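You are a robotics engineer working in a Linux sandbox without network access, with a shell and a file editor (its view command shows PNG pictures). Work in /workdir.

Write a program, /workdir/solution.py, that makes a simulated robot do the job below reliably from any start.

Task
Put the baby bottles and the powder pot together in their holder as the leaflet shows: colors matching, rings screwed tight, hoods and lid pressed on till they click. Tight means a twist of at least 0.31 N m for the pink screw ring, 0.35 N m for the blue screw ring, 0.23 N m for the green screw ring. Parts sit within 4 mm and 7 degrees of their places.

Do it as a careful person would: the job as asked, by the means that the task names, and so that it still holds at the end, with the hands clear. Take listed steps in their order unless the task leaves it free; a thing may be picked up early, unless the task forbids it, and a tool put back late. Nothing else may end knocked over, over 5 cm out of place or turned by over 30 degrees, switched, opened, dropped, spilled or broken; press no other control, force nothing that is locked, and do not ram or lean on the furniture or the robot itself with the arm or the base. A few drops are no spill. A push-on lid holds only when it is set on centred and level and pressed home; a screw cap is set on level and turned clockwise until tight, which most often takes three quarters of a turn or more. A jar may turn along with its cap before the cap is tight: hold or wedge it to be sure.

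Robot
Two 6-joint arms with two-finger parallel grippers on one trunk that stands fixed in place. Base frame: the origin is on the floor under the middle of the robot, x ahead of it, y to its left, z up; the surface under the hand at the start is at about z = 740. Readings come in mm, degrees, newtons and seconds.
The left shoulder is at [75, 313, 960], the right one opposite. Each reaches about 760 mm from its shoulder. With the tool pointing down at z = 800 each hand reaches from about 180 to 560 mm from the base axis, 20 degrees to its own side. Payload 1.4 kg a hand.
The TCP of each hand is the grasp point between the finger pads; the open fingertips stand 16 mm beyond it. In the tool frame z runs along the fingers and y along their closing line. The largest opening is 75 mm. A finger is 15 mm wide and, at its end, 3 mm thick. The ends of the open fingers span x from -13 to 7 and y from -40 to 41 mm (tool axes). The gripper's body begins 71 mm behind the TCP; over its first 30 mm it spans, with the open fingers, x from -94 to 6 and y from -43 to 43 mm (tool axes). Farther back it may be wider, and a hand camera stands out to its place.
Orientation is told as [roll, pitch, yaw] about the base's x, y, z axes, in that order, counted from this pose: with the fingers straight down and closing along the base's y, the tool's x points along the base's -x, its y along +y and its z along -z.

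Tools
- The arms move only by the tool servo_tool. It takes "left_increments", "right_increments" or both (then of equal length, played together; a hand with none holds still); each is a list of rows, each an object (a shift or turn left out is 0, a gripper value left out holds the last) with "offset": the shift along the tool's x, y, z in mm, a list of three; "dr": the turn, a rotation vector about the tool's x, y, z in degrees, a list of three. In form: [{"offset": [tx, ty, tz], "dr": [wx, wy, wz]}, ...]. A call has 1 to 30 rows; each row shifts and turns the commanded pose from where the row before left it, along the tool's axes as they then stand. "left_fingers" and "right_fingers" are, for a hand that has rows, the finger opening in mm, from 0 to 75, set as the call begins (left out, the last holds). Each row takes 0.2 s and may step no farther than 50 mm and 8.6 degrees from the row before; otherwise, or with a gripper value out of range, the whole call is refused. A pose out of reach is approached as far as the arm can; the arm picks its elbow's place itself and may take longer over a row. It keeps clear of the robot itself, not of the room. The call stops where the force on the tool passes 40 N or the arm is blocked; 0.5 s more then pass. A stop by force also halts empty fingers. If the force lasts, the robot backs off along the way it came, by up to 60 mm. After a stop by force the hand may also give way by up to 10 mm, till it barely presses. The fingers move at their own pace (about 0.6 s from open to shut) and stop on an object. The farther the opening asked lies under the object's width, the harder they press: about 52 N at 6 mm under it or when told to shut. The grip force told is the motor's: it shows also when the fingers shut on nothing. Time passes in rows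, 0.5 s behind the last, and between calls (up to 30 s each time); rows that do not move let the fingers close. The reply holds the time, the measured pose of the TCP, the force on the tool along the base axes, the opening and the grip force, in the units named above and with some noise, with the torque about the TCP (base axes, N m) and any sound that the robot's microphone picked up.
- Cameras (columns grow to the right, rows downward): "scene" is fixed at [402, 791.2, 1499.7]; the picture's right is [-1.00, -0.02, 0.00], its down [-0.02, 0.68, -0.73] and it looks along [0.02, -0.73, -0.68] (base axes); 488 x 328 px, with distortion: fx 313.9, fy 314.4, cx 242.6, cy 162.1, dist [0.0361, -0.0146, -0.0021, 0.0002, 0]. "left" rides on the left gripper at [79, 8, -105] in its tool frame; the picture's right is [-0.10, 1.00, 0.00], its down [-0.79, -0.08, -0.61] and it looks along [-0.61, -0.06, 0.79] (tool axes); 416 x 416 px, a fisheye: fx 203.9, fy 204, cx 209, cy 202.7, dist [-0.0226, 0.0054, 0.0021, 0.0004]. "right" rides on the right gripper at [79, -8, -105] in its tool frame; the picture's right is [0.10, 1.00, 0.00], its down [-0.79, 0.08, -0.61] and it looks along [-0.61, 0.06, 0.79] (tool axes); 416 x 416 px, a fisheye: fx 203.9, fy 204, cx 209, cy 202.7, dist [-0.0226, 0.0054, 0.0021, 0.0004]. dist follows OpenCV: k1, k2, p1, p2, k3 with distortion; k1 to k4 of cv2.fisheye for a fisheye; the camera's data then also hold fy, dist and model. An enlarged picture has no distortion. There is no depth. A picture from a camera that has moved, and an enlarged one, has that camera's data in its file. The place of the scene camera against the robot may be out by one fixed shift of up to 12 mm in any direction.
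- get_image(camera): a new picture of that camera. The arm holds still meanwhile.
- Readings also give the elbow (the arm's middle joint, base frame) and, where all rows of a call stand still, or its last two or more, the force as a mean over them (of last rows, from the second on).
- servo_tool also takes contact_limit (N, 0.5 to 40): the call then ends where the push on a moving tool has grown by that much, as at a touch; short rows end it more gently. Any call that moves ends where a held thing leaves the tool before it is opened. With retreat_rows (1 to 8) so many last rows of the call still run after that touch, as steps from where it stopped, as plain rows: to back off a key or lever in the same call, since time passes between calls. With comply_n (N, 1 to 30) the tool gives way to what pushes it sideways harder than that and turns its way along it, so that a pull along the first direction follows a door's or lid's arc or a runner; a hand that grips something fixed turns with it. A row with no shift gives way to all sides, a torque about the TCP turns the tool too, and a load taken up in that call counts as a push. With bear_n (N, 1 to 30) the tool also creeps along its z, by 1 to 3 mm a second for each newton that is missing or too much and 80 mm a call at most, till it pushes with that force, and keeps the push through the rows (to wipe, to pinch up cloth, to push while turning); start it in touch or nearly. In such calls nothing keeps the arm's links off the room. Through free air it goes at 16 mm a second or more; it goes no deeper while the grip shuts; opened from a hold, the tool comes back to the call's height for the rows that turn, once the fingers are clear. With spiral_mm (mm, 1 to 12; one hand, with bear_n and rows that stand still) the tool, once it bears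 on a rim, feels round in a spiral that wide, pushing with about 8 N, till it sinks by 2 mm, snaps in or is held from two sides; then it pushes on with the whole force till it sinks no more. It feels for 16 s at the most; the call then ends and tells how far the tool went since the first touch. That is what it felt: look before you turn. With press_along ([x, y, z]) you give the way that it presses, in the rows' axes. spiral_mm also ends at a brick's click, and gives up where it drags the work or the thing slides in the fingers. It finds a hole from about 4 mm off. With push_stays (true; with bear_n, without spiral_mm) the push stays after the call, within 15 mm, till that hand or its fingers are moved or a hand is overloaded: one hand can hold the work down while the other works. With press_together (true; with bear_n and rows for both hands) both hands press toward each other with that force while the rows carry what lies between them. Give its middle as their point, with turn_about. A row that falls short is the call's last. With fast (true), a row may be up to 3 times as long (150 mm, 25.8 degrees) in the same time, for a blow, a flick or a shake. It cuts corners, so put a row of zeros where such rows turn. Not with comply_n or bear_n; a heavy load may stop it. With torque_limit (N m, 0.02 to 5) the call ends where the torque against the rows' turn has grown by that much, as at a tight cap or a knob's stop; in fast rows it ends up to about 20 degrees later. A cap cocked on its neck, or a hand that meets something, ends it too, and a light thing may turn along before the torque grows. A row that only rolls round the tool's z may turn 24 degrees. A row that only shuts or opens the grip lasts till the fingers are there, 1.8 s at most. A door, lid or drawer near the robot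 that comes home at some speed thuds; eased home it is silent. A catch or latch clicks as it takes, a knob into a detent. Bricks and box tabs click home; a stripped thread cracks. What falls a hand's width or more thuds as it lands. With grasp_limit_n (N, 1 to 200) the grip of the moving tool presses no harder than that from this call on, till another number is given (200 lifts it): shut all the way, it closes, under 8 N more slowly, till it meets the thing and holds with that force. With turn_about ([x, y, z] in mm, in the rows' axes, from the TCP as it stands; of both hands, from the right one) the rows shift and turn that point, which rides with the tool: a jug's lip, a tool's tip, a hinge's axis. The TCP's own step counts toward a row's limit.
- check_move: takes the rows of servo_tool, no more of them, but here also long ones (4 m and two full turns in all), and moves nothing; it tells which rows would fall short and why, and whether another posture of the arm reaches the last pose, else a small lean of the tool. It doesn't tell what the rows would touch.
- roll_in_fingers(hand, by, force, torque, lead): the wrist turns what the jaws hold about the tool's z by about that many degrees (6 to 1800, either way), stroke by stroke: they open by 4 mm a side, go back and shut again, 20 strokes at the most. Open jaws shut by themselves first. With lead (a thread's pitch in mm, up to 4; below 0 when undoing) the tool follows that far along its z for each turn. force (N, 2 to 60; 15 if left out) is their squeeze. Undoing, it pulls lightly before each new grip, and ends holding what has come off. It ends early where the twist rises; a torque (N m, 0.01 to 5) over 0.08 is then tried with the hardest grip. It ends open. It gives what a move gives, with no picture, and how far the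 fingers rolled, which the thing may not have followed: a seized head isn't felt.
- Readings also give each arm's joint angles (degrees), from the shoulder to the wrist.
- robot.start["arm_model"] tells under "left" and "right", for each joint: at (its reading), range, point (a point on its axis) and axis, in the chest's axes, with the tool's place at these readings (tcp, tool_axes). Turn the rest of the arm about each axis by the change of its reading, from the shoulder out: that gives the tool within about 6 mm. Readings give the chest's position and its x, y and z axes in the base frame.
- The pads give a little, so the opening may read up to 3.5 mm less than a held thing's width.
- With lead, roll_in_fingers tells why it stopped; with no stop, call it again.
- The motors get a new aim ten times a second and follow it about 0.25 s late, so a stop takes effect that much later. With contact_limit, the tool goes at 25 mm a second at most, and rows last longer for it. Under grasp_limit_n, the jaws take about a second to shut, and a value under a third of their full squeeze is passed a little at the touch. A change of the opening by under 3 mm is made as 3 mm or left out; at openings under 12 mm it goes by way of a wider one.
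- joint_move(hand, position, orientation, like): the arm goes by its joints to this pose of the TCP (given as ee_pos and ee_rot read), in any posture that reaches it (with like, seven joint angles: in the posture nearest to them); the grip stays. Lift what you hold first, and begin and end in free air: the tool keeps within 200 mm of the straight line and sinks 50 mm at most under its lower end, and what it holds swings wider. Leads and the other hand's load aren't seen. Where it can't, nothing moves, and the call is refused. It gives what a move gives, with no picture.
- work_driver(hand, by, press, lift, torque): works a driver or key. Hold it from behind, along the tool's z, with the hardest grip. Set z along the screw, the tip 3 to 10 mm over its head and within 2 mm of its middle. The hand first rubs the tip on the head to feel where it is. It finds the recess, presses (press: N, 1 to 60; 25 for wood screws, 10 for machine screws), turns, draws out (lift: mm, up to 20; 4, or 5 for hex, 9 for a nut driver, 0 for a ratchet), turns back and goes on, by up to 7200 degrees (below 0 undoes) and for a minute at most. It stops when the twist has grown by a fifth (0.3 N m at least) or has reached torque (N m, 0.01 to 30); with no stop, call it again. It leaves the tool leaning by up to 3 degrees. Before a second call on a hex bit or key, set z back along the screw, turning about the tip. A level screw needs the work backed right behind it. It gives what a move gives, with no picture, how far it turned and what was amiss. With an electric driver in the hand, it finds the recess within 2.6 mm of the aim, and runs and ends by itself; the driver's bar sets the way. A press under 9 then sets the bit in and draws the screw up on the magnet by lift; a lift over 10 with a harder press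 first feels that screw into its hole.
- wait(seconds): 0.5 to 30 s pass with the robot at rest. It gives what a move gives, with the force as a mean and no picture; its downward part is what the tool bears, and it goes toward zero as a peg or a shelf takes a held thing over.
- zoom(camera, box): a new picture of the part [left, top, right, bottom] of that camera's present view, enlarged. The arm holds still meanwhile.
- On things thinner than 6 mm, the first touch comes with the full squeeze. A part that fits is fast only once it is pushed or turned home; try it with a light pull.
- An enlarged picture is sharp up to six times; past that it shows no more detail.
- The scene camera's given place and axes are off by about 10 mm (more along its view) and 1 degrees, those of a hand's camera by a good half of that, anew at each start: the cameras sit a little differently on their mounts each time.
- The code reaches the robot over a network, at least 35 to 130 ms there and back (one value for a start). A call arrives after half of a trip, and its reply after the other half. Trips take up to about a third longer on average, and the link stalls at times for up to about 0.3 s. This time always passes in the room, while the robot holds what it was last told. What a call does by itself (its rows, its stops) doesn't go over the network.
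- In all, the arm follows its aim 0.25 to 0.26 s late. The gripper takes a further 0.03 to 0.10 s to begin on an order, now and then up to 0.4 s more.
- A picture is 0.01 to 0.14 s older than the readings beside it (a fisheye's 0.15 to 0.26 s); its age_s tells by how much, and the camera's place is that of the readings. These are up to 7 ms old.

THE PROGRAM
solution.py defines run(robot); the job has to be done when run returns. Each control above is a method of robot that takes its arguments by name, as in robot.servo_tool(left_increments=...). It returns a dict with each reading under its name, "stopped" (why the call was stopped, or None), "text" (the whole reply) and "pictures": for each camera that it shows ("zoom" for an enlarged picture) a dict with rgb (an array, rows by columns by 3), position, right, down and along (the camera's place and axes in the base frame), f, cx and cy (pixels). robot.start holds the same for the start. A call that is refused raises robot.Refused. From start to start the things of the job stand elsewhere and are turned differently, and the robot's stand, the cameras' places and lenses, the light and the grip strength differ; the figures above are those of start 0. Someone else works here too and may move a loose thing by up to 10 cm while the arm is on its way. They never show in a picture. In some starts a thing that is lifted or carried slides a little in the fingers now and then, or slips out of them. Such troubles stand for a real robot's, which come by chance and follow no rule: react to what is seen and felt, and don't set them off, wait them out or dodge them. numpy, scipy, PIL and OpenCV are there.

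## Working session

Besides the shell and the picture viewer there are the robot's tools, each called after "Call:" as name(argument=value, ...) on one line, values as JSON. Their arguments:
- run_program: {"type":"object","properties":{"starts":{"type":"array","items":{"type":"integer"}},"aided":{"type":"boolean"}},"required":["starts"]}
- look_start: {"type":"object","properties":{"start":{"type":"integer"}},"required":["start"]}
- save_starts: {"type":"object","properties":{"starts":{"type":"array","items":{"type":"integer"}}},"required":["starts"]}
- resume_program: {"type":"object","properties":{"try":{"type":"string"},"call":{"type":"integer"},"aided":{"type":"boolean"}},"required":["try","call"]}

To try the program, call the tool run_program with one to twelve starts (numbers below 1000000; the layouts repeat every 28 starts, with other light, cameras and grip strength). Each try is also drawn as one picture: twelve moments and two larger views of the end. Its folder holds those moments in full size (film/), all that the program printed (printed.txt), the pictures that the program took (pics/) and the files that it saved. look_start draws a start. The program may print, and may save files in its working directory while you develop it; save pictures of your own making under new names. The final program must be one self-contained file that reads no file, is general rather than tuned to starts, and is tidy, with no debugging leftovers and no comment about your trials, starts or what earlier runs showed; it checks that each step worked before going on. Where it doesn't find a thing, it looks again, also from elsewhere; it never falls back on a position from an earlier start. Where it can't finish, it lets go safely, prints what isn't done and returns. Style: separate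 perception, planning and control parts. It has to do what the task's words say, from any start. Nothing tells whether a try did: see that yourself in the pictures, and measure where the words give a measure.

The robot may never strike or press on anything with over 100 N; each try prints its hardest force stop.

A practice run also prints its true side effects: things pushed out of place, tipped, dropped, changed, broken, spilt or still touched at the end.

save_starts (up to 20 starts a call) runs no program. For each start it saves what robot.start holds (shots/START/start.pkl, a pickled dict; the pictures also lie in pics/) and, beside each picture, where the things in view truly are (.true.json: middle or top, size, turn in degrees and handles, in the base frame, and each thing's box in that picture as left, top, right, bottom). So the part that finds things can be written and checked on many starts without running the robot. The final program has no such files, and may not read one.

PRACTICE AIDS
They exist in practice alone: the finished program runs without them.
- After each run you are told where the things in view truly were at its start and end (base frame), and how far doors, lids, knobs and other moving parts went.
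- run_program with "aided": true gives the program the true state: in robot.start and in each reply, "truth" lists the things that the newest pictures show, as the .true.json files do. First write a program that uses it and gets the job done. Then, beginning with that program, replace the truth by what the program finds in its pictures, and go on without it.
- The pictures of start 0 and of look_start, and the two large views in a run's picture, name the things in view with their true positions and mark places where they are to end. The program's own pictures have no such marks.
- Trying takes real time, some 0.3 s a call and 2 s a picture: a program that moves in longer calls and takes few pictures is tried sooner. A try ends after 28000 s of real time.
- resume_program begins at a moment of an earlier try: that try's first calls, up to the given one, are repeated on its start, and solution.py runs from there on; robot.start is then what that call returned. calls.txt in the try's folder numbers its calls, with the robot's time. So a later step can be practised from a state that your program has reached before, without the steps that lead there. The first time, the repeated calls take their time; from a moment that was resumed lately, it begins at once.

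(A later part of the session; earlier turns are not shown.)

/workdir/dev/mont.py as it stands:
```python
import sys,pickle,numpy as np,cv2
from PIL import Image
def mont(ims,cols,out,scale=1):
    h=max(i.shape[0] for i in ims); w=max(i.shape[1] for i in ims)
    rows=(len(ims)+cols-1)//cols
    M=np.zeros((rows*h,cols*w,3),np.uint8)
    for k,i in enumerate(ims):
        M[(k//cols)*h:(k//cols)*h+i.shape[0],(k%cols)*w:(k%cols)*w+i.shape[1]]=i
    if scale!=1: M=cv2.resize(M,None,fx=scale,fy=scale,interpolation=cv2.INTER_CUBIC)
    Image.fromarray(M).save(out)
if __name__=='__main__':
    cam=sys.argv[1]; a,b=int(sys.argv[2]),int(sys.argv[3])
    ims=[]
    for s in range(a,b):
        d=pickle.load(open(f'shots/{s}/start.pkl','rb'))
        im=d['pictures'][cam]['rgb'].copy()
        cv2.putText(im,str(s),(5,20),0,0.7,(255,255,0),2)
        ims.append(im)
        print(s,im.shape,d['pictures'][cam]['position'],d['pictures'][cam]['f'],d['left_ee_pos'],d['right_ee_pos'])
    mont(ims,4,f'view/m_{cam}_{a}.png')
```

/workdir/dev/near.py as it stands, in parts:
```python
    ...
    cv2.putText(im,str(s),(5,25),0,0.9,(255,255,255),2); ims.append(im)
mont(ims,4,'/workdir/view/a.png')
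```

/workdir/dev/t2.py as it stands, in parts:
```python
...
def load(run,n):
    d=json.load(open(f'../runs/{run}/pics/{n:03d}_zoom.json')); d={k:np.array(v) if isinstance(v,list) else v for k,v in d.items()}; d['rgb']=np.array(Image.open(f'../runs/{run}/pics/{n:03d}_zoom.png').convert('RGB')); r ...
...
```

```bash
cd /workdir && cat exp/common.py exp/p2.py exp/p3.py exp/p4.py; ls runs | tail -30; cat dev/o1.txt | tail -2 | cut -c1-200
```

```text
import pickle,json
np.set_printoptions(precision=2,suppress=True,linewidth=200)
def things(s):
    seen={}
    for c in ('scene','left','right'):
        for t in json.load(open(f'/workdir/shots/{s%28}/pics/000_{c}.true.json'))['things']:
            seen[(t['name'],tuple(t['centre']))]=t
    return list(seen.values())
class Exp:
    def __init__(s,robot,start):
        st=pickle.load(open(f'/workdir/shots/{start}/start.pkl','rb')); s.lens=st['pictures']
        first=robot.start; fresh=first['time']<0.01
        if not fresh: robot.start=st
        s.b=b=Body(robot); s.L=[]; s.robot=robot
        if not fresh:
            r=b.call('get_image',camera='scene')
            if 'left_ee_pos' not in r: b.call('wait',seconds=0.5)
            for h,a in b.arms.items(): a.command=read_pose(b.reply,h)
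        cal,parts=pickle.load(open(f'/workdir/dev/stock{start}.pkl','rb'))
        s.parts=[Part(*p) for p in parts]; s.T=things(start)
        d=[]
        for p in s.parts:
            for t in s.T:
                if p.kind in('ring','hood') and p.colour in t['name'] and p.kind in t['name']: d.append(p.centre-t['centre'])
        s.gauge=flat(np.median(d,0)); print('gauge',s.gauge)
        for h,a in b.arms.items():
            a.model.errors,a.model.mount=cal[h]; a.model.errors[12:15]-=s.gauge
        for p in s.parts: p.pose=shifted(p.pose,-s.gauge)
    def at(s,name,near=None):
        l=[t for t in s.T if name in t['name']]
        if near is not None: l.sort(key=lambda t:length(np.array(t['centre'][:2])-near))
        return np.array(l[0]['centre'],float)
    def show(s,h,tag):
        a=s.b.arms[h]; r=s.b.reply; T=a.tool
        print('%-10s t=%.1f'%(tag,r['time']),T[:3,3].round(1),'z',T[:3,2].round(3),'F',r.get(h+'_mean force',r[h+'_ft_force']),'M',r[h+'_ft_torque'],'w',a.opening,r[h+'_grasp_force'],(r.get('stopped') or '')[:60],{k:v for k,v in r.items() if not k.startswith(('left_','right_','chest','right joints','left joints')) and k not in('stopped','text','time','truth','pictures')})
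    def line(s,h,T,speed=30,**o):
        a=s.b.arms[h]; q=a.model.joints(blend(a.tool,T,np.linspace(0,1,6)[1:]))
        assert joint_room(q).min()>-1,(q,T)
        return s.b.move({h:q},speed,**o)
    def go(s,h,T,speed=36,**o):
        a=s.b.arms[h]; q=a.model.joints(T); assert joint_room(q)>-1,(q,T)
        return s.b.move({h:[q]},speed,**o)
    def hold(s,h,n=2,**o):
        return s.b.play({h:s.b.arms[h].command[None].repeat(n,0)},**o)
    def fingers(s,h,w,n=3,**o):
        s.hold(h,n,**{h+'_fingers':w},**o)
    def nudge(s,h,point,local=np.zeros(3),tol=0.7):
        a=s.b.arms[h]
        for k in range(5):
            now=apply(a.tool,local); e=(point-now)[:2]
            if length(e)<tol: break
            J=jacobian(h,a.q,apply(forward(h,a.q),local))[:2,3:5]
            dq=np.zeros(6); dq[3:5]=np.linalg.solve(J,e)
            way=np.sign(dq)*(np.abs(dq)>0.12)
            aim=np.where(way!=0,a.q+dq+a.droop+a.trail*way,a.aim); q0=a.q
            s.b.play({h:forward(h,aim)[None]},{h:way})
            print('    nudge',e,dq[3:5],(a.q-q0))
    def pic(s,h,tag,box=None):
        a=s.b.arms[h]
        r=s.b.call('zoom',camera=h,box=box) if box else s.b.call('get_image',camera=h)
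        d=r['pictures']['zoom' if box else h]
        s.L.append(dict(h=h,tag=tag,pic=d,q=a.q,slack=a.slack,w=a.opening,truth=r.get('truth'),errors=a.model.errors,mount=a.model.mount,tint=a.tint)); pickle.dump(s.L,open('log.pkl','wb'))
        return r
    def truth(s,*names):
        r=s.b.call('get_image',camera='scene'); s.tell(r,*names)
    def tell(s,r,*names):
        T=r.get('truth') or []
        if isinstance(T,dict): T=T.get('things',T)
        for t in T:
            if any(n in t['name'] for n in names): print('     *',t['name'],t['centre'],'yaw',t['yaw'],'tilt',t['tilt'])
    def down(s,h,p,yaw=None,lean=0):
        if yaw is None: yaw=heading(p-arm_base(h))
        return pose(p,tool_rotation(yaw,lean))
    def resync(s,h):
        a=s.b.arms[h]; r=s.b.reply; T=read_pose(r,h); q0=a.q
        r=s.b.call('joint_move',hand=h,position=r[h+'_ee_pos'],orientation=r[h+'_ee_rot'],like=r[h+'_joint angles']); a.command=T
        print('   resync',a.q-q0,r['time'])
    def pick(s,h,p,w=75,yaw=None,lean=0,grip=30,up=60,top=960):
        T=s.down(h,p,yaw,lean); a=s.b.arms[h]
        s.go(h,shifted(T,(top-p[2])*Z),**{h+'_fingers':w})
        s.line(h,shifted(T,up*Z)); s.line(h,T,15); s.nudge(h,p); s.show(h,'at')
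        s.fingers(h,0,6,grasp_limit_n=grip); s.show(h,'shut')
        s.line(h,shifted(T,(top-p[2])*Z)); s.show(h,'lifted')
    def part(s,kind,colour=None,near=None):
        l=[p for p in s.parts if p.kind==kind and colour in(None,p.colour)]
        if near is not None: l.sort(key=lambda p:length(p.centre[:2]-near))
        return l[0]
    def look(s,h,p,tag,tilt=0,spread=(8,8,1),others=()):
        a=s.b.arms[h]; cam=a.tool@a.model.mount
        lens=Lens(s.lens[h]); mid=apply(p.pose,p.shape.height/2*Z); c=lens.project(apply(inverse(cam),mid))
        half=int(np.clip(204*(max(p.shape.radius,p.shape.height/2)+25)/length(mid-cam[:3,3]),45,130))
        c=np.clip(c,half,416-half).astype(int)
        r=s.pic(h,tag,[int(c[0]-half),int(c[1]-half),int(c[0]+half),int(c[1]+half)])
        f=fit_shape(Picture(r['pictures']['zoom'],a),p.shape,p.colour,p.pose,8,spread,tilt,others)
        s.L[-1].update(kind=p.kind,colour=p.colour,guess=p.pose,fit=f.pose)
        print('   look',tag,'q %.2f'%f.quality,(apply(f.pose,p.shape.centre)).round(1),f.pose[:3,2],'moved',(apply(f.pose,p.shape.centre)-p.centre).round(1))
        return f.pose
    def yaws(e):
        T=e.b.call('get_image',camera='scene')['truth']; d={t['name']:t for t in T}
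        r,b,H=d.get('blue screw ring'),d.get('blue baby bottle'),d['bottle holder']
        if r and b: print('      ring',r['centre'],r['yaw'],r['tilt'],'bottle',b['yaw'],b['tilt'],'rel',(b['yaw']-r['yaw'])%360,'holder',H['centre'],H['yaw'])
    def regrip(e,h,W,rel,grip=40):
        a=e.b.arms[h]; e.resync(h); e.fingers(h,66); yaw0=heading(W-arm_base(h))
        Ts=np.array([e.down(h,W,y) for y in np.linspace(yaw0+wrap(heading(-a.tool[:3,0])-yaw0),yaw0+rel,12)])
        e.b.move({h:a.model.joints(Ts)},48); e.fingers(h,0,5,grasp_limit_n=grip); e.show(h,'grip')
def run(robot):
    e=Exp(robot,20); h='right'; a=e.b.arms[h]
    e.go('left',e.down('left',np.array([200,480,1000.])))
    B=e.at('blue baby'); H=e.at('holder'); W=H+direction(-89)*(-40); W[2]=748
    e.pick(h,np.array([B[0],B[1],740+95.]),w=70,top=930,up=50)
    T=e.down(h,W+95*Z)
    e.go(h,shifted(T,70*Z)); e.line(h,shifted(T,36*Z),15); e.nudge(h,W,np.array([0,0,95.]),1.2)
    st=e.line(h,shifted(a.tool,-42*Z),5,contact_limit=6); e.show(h,'down')
    e.fingers(h,66); e.line(h,shifted(a.tool,70*Z))
    bottle=Part('bottle','blue',pose(W)); bottle.pose=e.look(h,bottle,'bottle',2); e.truth('blue baby')
    W=bottle.pose[:3,3]; W[2]=748
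    # vent
    v=e.part('vent',near=[565,-282]); v.pose=shifted(v.pose,(743.6-v.pose[2,3])*0.5*Z)
    def grasp(): 
        R=tool_rotation(heading(v.axis)+180,45); return pose(apply(v.pose,[0,0,95])-7*R[:,2],R)
    T=grasp(); e.go(h,shifted(T,170*Z-60*T[:3,2]),right_fingers=40); e.line(h,shifted(T,40*Z-40*T[:3,2]))
    v.pose=e.look(h,v,'vent',5,(8,8,4)); T=grasp()
    e.line(h,shifted(T,-20*T[:3,2]),15); e.line(h,T,8); e.show(h,'at vent'); print(T[:3,3]); e.pic(h,'at vent',[110,60,310,260])
    e.fingers(h,0,6,grasp_limit_n=25); e.show(h,'shut')
    G=inverse(a.tool)@v.pose
    e.line(h,shifted(T,220*Z-40*X))
    v.pose=a.tool@G; v.pose=e.look(h,v,'vent held',8,(3,3,3)); G=inverse(a.tool)@v.pose; print(G); e.truth('vent')
    best=None
    for az in range(0,360,5):
        P=pose(W+25*Z,about(2,az))@inverse(G)
        r=min(joint_room(a.model.joints(shifted(P,z*Z))) for z in (0,50,100))
        if best is None or r>best[0]: best=(r,P)
    P=best[1]; print(best[0],P)
    e.go(h,shifted(P,125*Z)); e.line(h,shifted(P,100*Z)); e.nudge(h,W,G[:3,3],2)
    e.pic(h,'vent over'); e.line(h,shifted(P,14*Z),20); e.nudge(h,W,apply(G,[0,0,85]),1); e.pic(h,'vent near',[110,60,310,260])
    e.line(h,shifted(a.tool,-20*Z),5,contact_limit=4); e.show(h,'vent down'); print(apply(a.tool@G,[0,0,87])); e.pic(h,'vent down',[110,60,310,260])
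    e.fingers(h,40); e.line(h,shifted(a.tool,60*Z-20*a.tool[:3,2])); e.show(h,'up')
    v.pose=pose(W+25*Z); e.look(h,v,'vent in',2,(3,3,3)); e.truth('vent','blue baby')
    # teat
    t=e.part('teat',near=[389,-434]); t.pose=pose(flat(e.at('teat',[389,-434]))+740*Z)
    T=e.down(h,t.pose[:3,3]+21*Z); e.go(h,shifted(T,200*Z),right_fingers=50); e.line(h,shifted(T,60*Z)); t.pose=e.look(h,t,'teat')
    T=e.down(h,flat(t.pose[:3,3])+761*Z); e.line(h,T,15); e.nudge(h,T[:3,3],tol=1); e.show(h,'at teat')
    e.fingers(h,0,6,grasp_limit_n=10); e.show(h,'shut'); G=inverse(a.tool)@t.pose
    e.line(h,shifted(T,160*Z)); t.pose=a.tool@G; t.pose=e.look(h,t,'teat held',4,(2,2,2)); G=inverse(a.tool)@t.pose; print(G); e.truth('teat')
    P=e.down(h,W+(115+21)*Z); e.go(h,shifted(P,40*Z)); e.line(h,shifted(P,16*Z),10); e.nudge(h,W,G[:3,3],1); e.pic(h,'teat near',[110,60,310,260])
    e.line(h,shifted(a.tool,-22*Z),5,contact_limit=4); e.show(h,'teat down'); print(apply(a.tool@G,[0,0,0])); e.pic(h,'teat down',[110,60,310,260])
    e.fingers(h,50); e.line(h,shifted(a.tool,55*Z)); t.pose=pose(W+115*Z); e.look(h,t,'teat on',2,(3,3,3)); e.truth('vent','blue baby','teat')
    # ring
    r=e.part('ring','blue'); r.pose=pose(flat(e.at('blue screw'))+740*Z)
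    T=e.down(h,r.pose[:3,3]+20*Z); e.go(h,shifted(T,200*Z),right_fingers=72); e.line(h,shifted(T,60*Z)); r.pose=e.look(h,r,'ring')
    T=e.down(h,flat(r.pose[:3,3])+760*Z); e.line(h,T,15); e.nudge(h,T[:3,3],tol=1); e.show(h,'at ring')
    e.fingers(h,0,6,grasp_limit_n=30); e.show(h,'shut'); G=inverse(a.tool)@r.pose
    e.line(h,shifted(T,190*Z)); r.pose=a.tool@G; r.pose=e.look(h,r,'ring held',4,(2,2,2)); G=inverse(a.tool)@r.pose; print(G); e.truth('blue screw')
    P=e.down(h,W+(100+20)*Z); e.go(h,shifted(P,70*Z)); e.line(h,shifted(P,45*Z),10); e.nudge(h,W,G[:3,3],1); e.pic(h,'ring over',[110,60,310,260])
    e.line(h,shifted(P,22*Z),8); e.nudge(h,W,G[:3,3],1); e.pic(h,'ring near',[110,60,310,260])
    e.line(h,shifted(a.tool,-26*Z),5,contact_limit=5); e.show(h,'ring down'); print(apply(a.tool@G,[0,0,0])); e.pic(h,'ring down',[110,60,310,260])
    e.truth('blue screw','blue baby','teat')
    e.hold(h,8,bear_n=10); e.show(h,'bear');  e.truth('blue screw','blue baby')
def run(robot):
    e=Exp(robot,20); h='right'; a=e.b.arms[h]
    e.resync(h); e.line(h,shifted(a.tool,70*Z))
    ring=Part('ring','blue',pose([404,-163,849.3])); ring.pose=e.look(h,ring,'ring on',2,(5,5,3)); e.truth('blue screw')
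    W=ring.pose[:3,3].copy()
    r=e.part('hood','blue'); r.pose=pose(flat(e.at('blue bottle hood'))+740*Z)
    T=e.down(h,r.pose[:3,3]+37*Z,-15); e.go(h,shifted(T,180*Z),right_fingers=72); e.line(h,shifted(T,60*Z)); r.pose=e.look(h,r,'hood')
    T=e.down(h,flat(r.pose[:3,3])+779*Z,-15); e.line(h,T,15); e.show(h,'at hood')
    e.fingers(h,0,6,grasp_limit_n=50); e.show(h,'shut'); G=inverse(a.tool)@r.pose
    e.line(h,shifted(T,180*Z)); r.pose=a.tool@G; r.pose=e.look(h,r,'hood held',4,(2,2,2)); G=inverse(a.tool)@r.pose; print(G); e.truth('blue bottle hood')
    P=e.down(h,W+(13.3+G[2,3])*Z); e.go(h,shifted(P,55*Z)); e.line(h,shifted(P,20*Z),10); e.pic(h,'hood near',[110,60,310,260])
    e.line(h,shifted(P,9*Z),5); e.show(h,'hood down'); print(apply(a.tool@G,[0,0,0])); e.truth('blue screw','blue bottle hood')
    for f in (5,10,15,20,25,30):
        r=e.hold(h,8,bear_n=f); e.show(h,'bear%d'%f); e.truth('blue bottle hood')
    e.pic(h,'hood down',[110,60,310,260])
    e.resync(h); e.fingers(h,70); e.line(h,shifted(a.tool,55*Z)); e.pic(h,'hood on',[110,60,310,260]); e.truth('blue screw','blue bottle hood')

    # pot and lid
    H=np.array([401,-204,748.]); W=H+direction(-94)*120
    p=e.part('pot'); p.pose=pose(flat(e.at('powder pot'))+740*Z)
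    T=e.down(h,p.pose[:3,3]+53*Z,0,15); e.go(h,shifted(T,120*Z),right_fingers=72); e.line(h,shifted(T,60*Z)); p.pose=e.look(h,p,'pot')
    T=e.down(h,flat(p.pose[:3,3])+793*Z,0,15); e.line(h,T,15); e.show(h,'at pot')
    e.fingers(h,0,6,grasp_limit_n=30); e.show(h,'shut'); G=inverse(a.tool)@p.pose
    e.line(h,shifted(T,150*Z)); p.pose=a.tool@G; p.pose=e.look(h,p,'pot held',4,(2,2,2)); G=inverse(a.tool)@p.pose; print(G[:3,3])
    P=e.down(h,W+53*Z,-20,15); e.go(h,shifted(P,140*Z)); e.line(h,shifted(P,40*Z)); e.pic(h,'pot over',[110,60,310,260]); e.line(h,shifted(P,1*Z),6); e.hold(h,4,bear_n=5); e.show(h,'pot down')
    e.resync(h); e.fingers(h,68); e.line(h,shifted(a.tool,55*Z)); p.pose=pose(W); p.pose=e.look(h,p,'pot in'); e.truth('pot')
    W=flat(p.pose[:3,3])+748*Z
    l=e.part('lid'); l.pose=pose(flat(l.pose[:3,3])+740*Z); print(l.pose[:3,3])
    T=e.down(h,l.pose[:3,3]+19*Z,None,12); e.line(h,shifted(a.tool,90*Z)); e.go(h,shifted(T,190*Z),right_fingers=72); e.line(h,shifted(T,60*Z)); l.pose=e.look(h,l,'lid')
    T=e.down(h,flat(l.pose[:3,3])+759*Z,None,12); e.line(h,T,15); e.show(h,'at lid')
    e.fingers(h,0,6,grasp_limit_n=50); e.show(h,'shut'); G=inverse(a.tool)@l.pose
    e.line(h,shifted(T,190*Z)); l.pose=a.tool@G; l.pose=e.look(h,l,'lid held',4,(2,2,2)); G=inverse(a.tool)@l.pose; print(G[:3,3])
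    P=e.down(h,W+(52+19)*Z,-20,12); P[:2,3]-=(apply(P,G[:3,3])-W)[:2]; e.go(h,shifted(P,130*Z)); e.line(h,shifted(P,25*Z)); e.pic(h,'lid over',[110,60,310,260]); e.line(h,shifted(P,9*Z),6); e.show(h,'lid near'); print(apply(a.tool,G[:3,3]))
    for f in (5,10,15,20,25,30):
        r=e.hold(h,8,bear_n=f,press_along=(a.tool[:3,:3].T@-Z).tolist()); e.show(h,'bear%d'%f); e.truth('lid')
    e.resync(h); e.fingers(h,68); e.line(h,shifted(a.tool,55*Z)); l.pose=pose(W+52*Z); e.look(h,l,'lid on',2,(3,3,3)); e.truth('lid','pot')
def run(robot):
    e=Exp(robot,20); h='right'; a=e.b.arms[h]; e.resync(h)
    H=np.array([334,-226,757.]); W=H+direction(-83)*(-40); W[2]=770
    T=e.down(h,W,7); e.go(h,shifted(T,120*Z),right_fingers=73); e.line(h,shifted(T,50*Z)); e.pic(h,'wells'); e.line(h,T,10); e.show(h,'at'); e.fingers(h,0,6,grasp_limit_n=60); e.show(h,'shut')
    e.line(h,shifted(T,70*Z),15); e.hold(h,3); e.show(h,'lifted'); e.truth('holder'); e.pic(h,'holder')
    T2=e.down(h,W+[70,0,0],-30); e.line(h,shifted(T2,70*Z),15); e.truth('holder'); e.line(h,shifted(T2,-2*Z),8); e.hold(h,4,bear_n=4); e.show(h,'down'); e.resync(h); e.fingers(h,73); e.line(h,shifted(T2,70*Z))
    e.truth('holder')
    T=e.down(h,T2[:3,3],-120); e.go(h,shifted(T,90*Z)); e.line(h,T,10); e.show(h,'at'); e.fingers(h,0,6,grasp_limit_n=60); e.show(h,'shut')
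    e.line(h,shifted(T,70*Z),15); e.hold(h,3); e.show(h,'lifted'); e.truth('holder'); e.pic(h,'holder')
    e.line(h,shifted(T,-2*Z),8); e.hold(h,4,bear_n=4); e.show(h,'down'); e.resync(h); e.fingers(h,73); e.line(h,shifted(T,70*Z))
013_start20
014_start20
015_start20
016_start20
017_start20
018_start20
019_start20
020_start20
021_start20
022_start20
023_start1
023_start10
023_start12
023_start13
023_start14
023_start15
023_start3
023_start4
023_start5
023_start6
024_start16
024_start17
024_start18
024_start19
024_start21
024_start22
024_start23
024_start25
024_start26
024_start27
10 FAIL there is no way to take it R:tvent(24,-50|4) ?teal vent 9 carries 15s hR:gwell(5,5|0)>351,-60
11 FAIL there is no way to take it [r 200@5] ?blue ring 17 carries 54s hL:bwell(25,25|1)>401,0 [l 200@5] [r 200@5]
```

```bash
cd /workdir/dev; export OMP_NUM_THREADS=1 OPENBLAS_NUM_THREADS=1; python3 - <<'E'
from lib import *
ims=[]
for r in ('013','019','020'):
    L=pickle.load(open(f'/workdir/runs/{r}_start20/log.pkl','rb'))
    for i,x in enumerate(L):
        print(r,i,x['tag'],x['pic']['rgb'].shape,round(x['pic']['f']),x['w'],end='; ')
        im=cv2.resize(x['pic']['rgb'],(260,260),interpolation=cv2.INTER_AREA); cv2.putText(im,'%s %d %s'%(r,i,x['tag']),(3,15),0,0.5,(255,255,0),1); ims.append(im)
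mont(ims[:30],6,'/workdir/view/a.png')
E
```

```text
013 0 bottle (416, 416, 3) 476 66.6; 013 1 vent (416, 416, 3) 525 41.6; 013 2 at vent (416, 416, 3) 308 41.6; 013 3 vent held (416, 416, 3) 436 33.3; 013 4 vent over (416, 416, 3) 204 33.3; 013 5 vent near (416, 416, 3) 308 33.3; 013 6 vent down (416, 416, 3) 308 33.3; 013 7 vent in (416, 416, 3) 691 40.3; 013 8 teat (416, 416, 3) 852 50.2; 013 9 teat held (416, 416, 3) 594 26.6; 013 10 teat near (416, 416, 3) 308 26.6; 013 11 teat down (416, 416, 3) 308 26.6; 013 12 teat on (416, 416, 3) 862 49.6; 013 13 ring (416, 416, 3) 708 71.7; 013 14 ring held (416, 416, 3) 495 51.5; 013 15 ring over (416, 416, 3) 308 51.5; 013 16 ring near (416, 416, 3) 308 51.5; 013 17 ring down (416, 416, 3) 308 51.5; 019 0 ring on (416, 416, 3) 773 65.6; 019 1 hood (416, 416, 3) 722 71.7; 019 2 hood held (416, 416, 3) 534 44.5; 019 3 hood near (416, 416, 3) 308 50.2; 019 4 hood down (416, 416, 3) 308 49.9; 019 5 hood on (416, 416, 3) 308 70.1; 020 0 ring on (416, 416, 3) 773 65.6; 020 1 hood (416, 416, 3) 722 71.7; 020 2 hood held (416, 416, 3) 534 44.2; 020 3 hood near (416, 416, 3) 308 49.9; 020 4 hood down (416, 416, 3) 308 49.9; 020 5 hood on (416, 416, 3) 308 70.1; 020 6 pot (416, 416, 3) 609 70.1; 
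```

View /workdir/view/a.png

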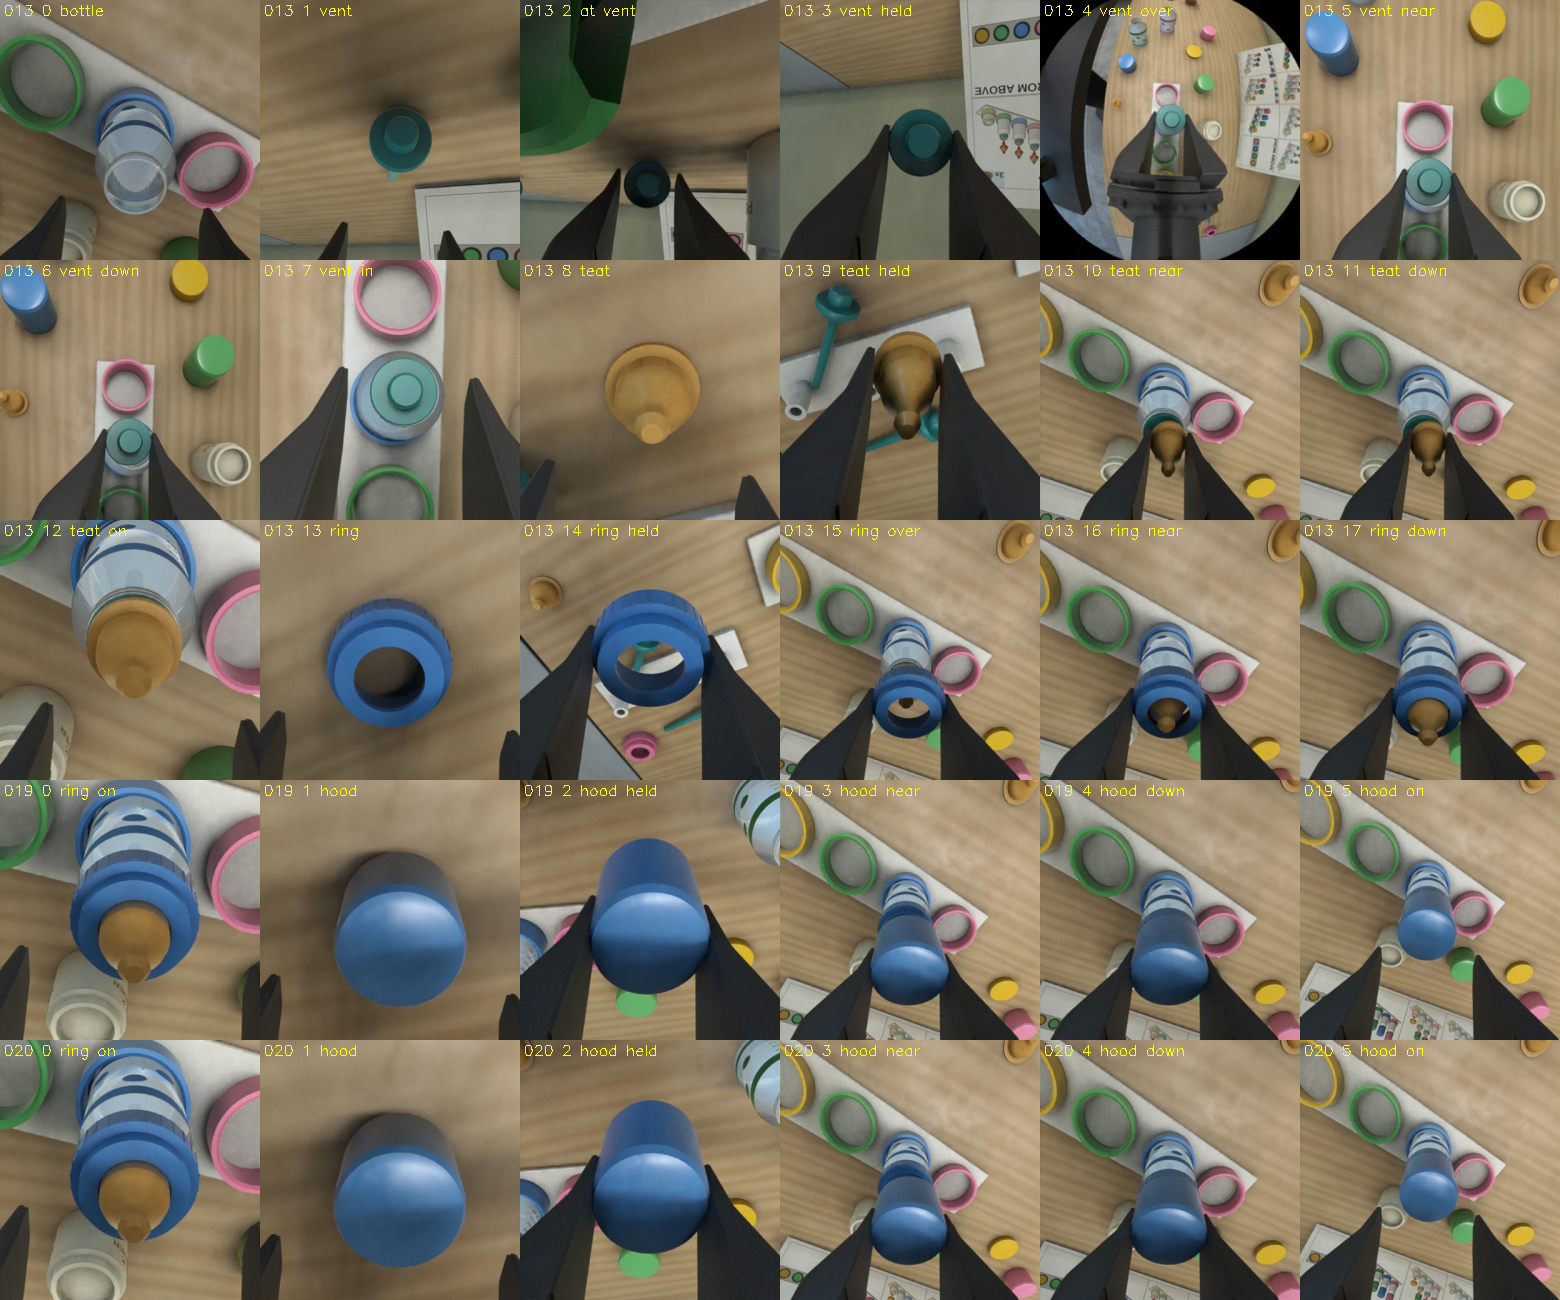

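```bash
cd /workdir && df -h . | tail -1 && python3 - <<'E'
import pickle,numpy as np
L=pickle.load(open('/workdir/runs/013_start20/log.pkl','rb'))
for i in (3,4,5): print({k:v for k,v in L[i]['pic'].items() if k!='rgb'})
print(L[5]['truth'][:2])
E
cat runs/022_start20/calls.txt | tail -12 | cut -c1-220; ls runs/022_start20; grep -h -o "stopped[^,]*" runs/0*/printed.txt | sort | uniq -c | head
```

```text
/dev/vda        252G  2.7G   79G   4% /
{'position': array([ 365.8, -212.1, 1001.5]), 'right': array([ 0.3702,  0.9267, -0.0639]), 'down': array([0.1399, 0.0123, 0.9901]), 'along': array([ 0.9184, -0.3754, -0.1251]), 'f': 435.7, 'cx': 225.0, 'cy': 252.0, 'age_s': 0.194}
{'position': array([ 374.8, -165. , 1103.8]), 'right': array([0.9925, 0.0575, 0.1072]), 'down': array([ 0.0562, -0.9983,  0.0151]), 'along': array([ 0.1079, -0.009 , -0.9941]), 'f': 203.9, 'cx': 209.0, 'cy': 202.7, 'fy': 204.0, 'dist': array([-0.0226,  0.0054,  0.0021,  0.0004]), 'model': 'fisheye', 'age_s': 0.213}
{'position': array([ 372.1, -166. , 1018.9]), 'right': array([0.9924, 0.0564, 0.1091]), 'down': array([ 0.0551, -0.9983,  0.0153]), 'along': array([ 0.1098, -0.0091, -0.9939]), 'f': 308.4, 'cx': 205.2, 'cy': 307.4, 'age_s': 0.199}
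[{'name': 'bottle holder', 'centre': [393.0, -203.0, 757.0], 'size': [320.0, 80.0, 34.0], 'yaw': -89.0, 'tilt': 0, 'foot_top_z': [740.0, 774.0]}, {'name': 'pink baby bottle', 'centre': [376.0, 174.0, 796.0], 'size': [52.0, 51.0, 112.0], 'yaw': -142.0, 'tilt': 0, 'foot_top_z': [740.0, 852.0]}]
78 115.6 s servo_tool
79 116.8 s servo_tool
80 116.8 s get_image
81 116.9 s get_image
82 120.8 s servo_tool
83 120.9 s get_image
84 123.7 s servo_tool
85 125.0 s servo_tool
86 125.8 s joint_move
87 127.2 s servo_tool
88 128.7 s servo_tool
89 128.8 s get_image
calls.txt
film
film.png
log.pkl
pics
printed.txt
solution.py
      1 stopped = self.call("servo_tool"
      1 stopped = self.play(commands
      2 stopped in row 10 (right hand): the force on the tool changed by as much as was asked; the commanded pose now lies on the row's line
      1 stopped in row 3 (right hand): the force on the tool changed by as much as was asked; the commanded pose now lies on the row's line
      2 stopped in row 6 (right hand): the force on the tool changed by as much as was asked; the commanded pose now lies on the row's line
      1 stopped"]
     14 stopped'
      2 stopped': None
```

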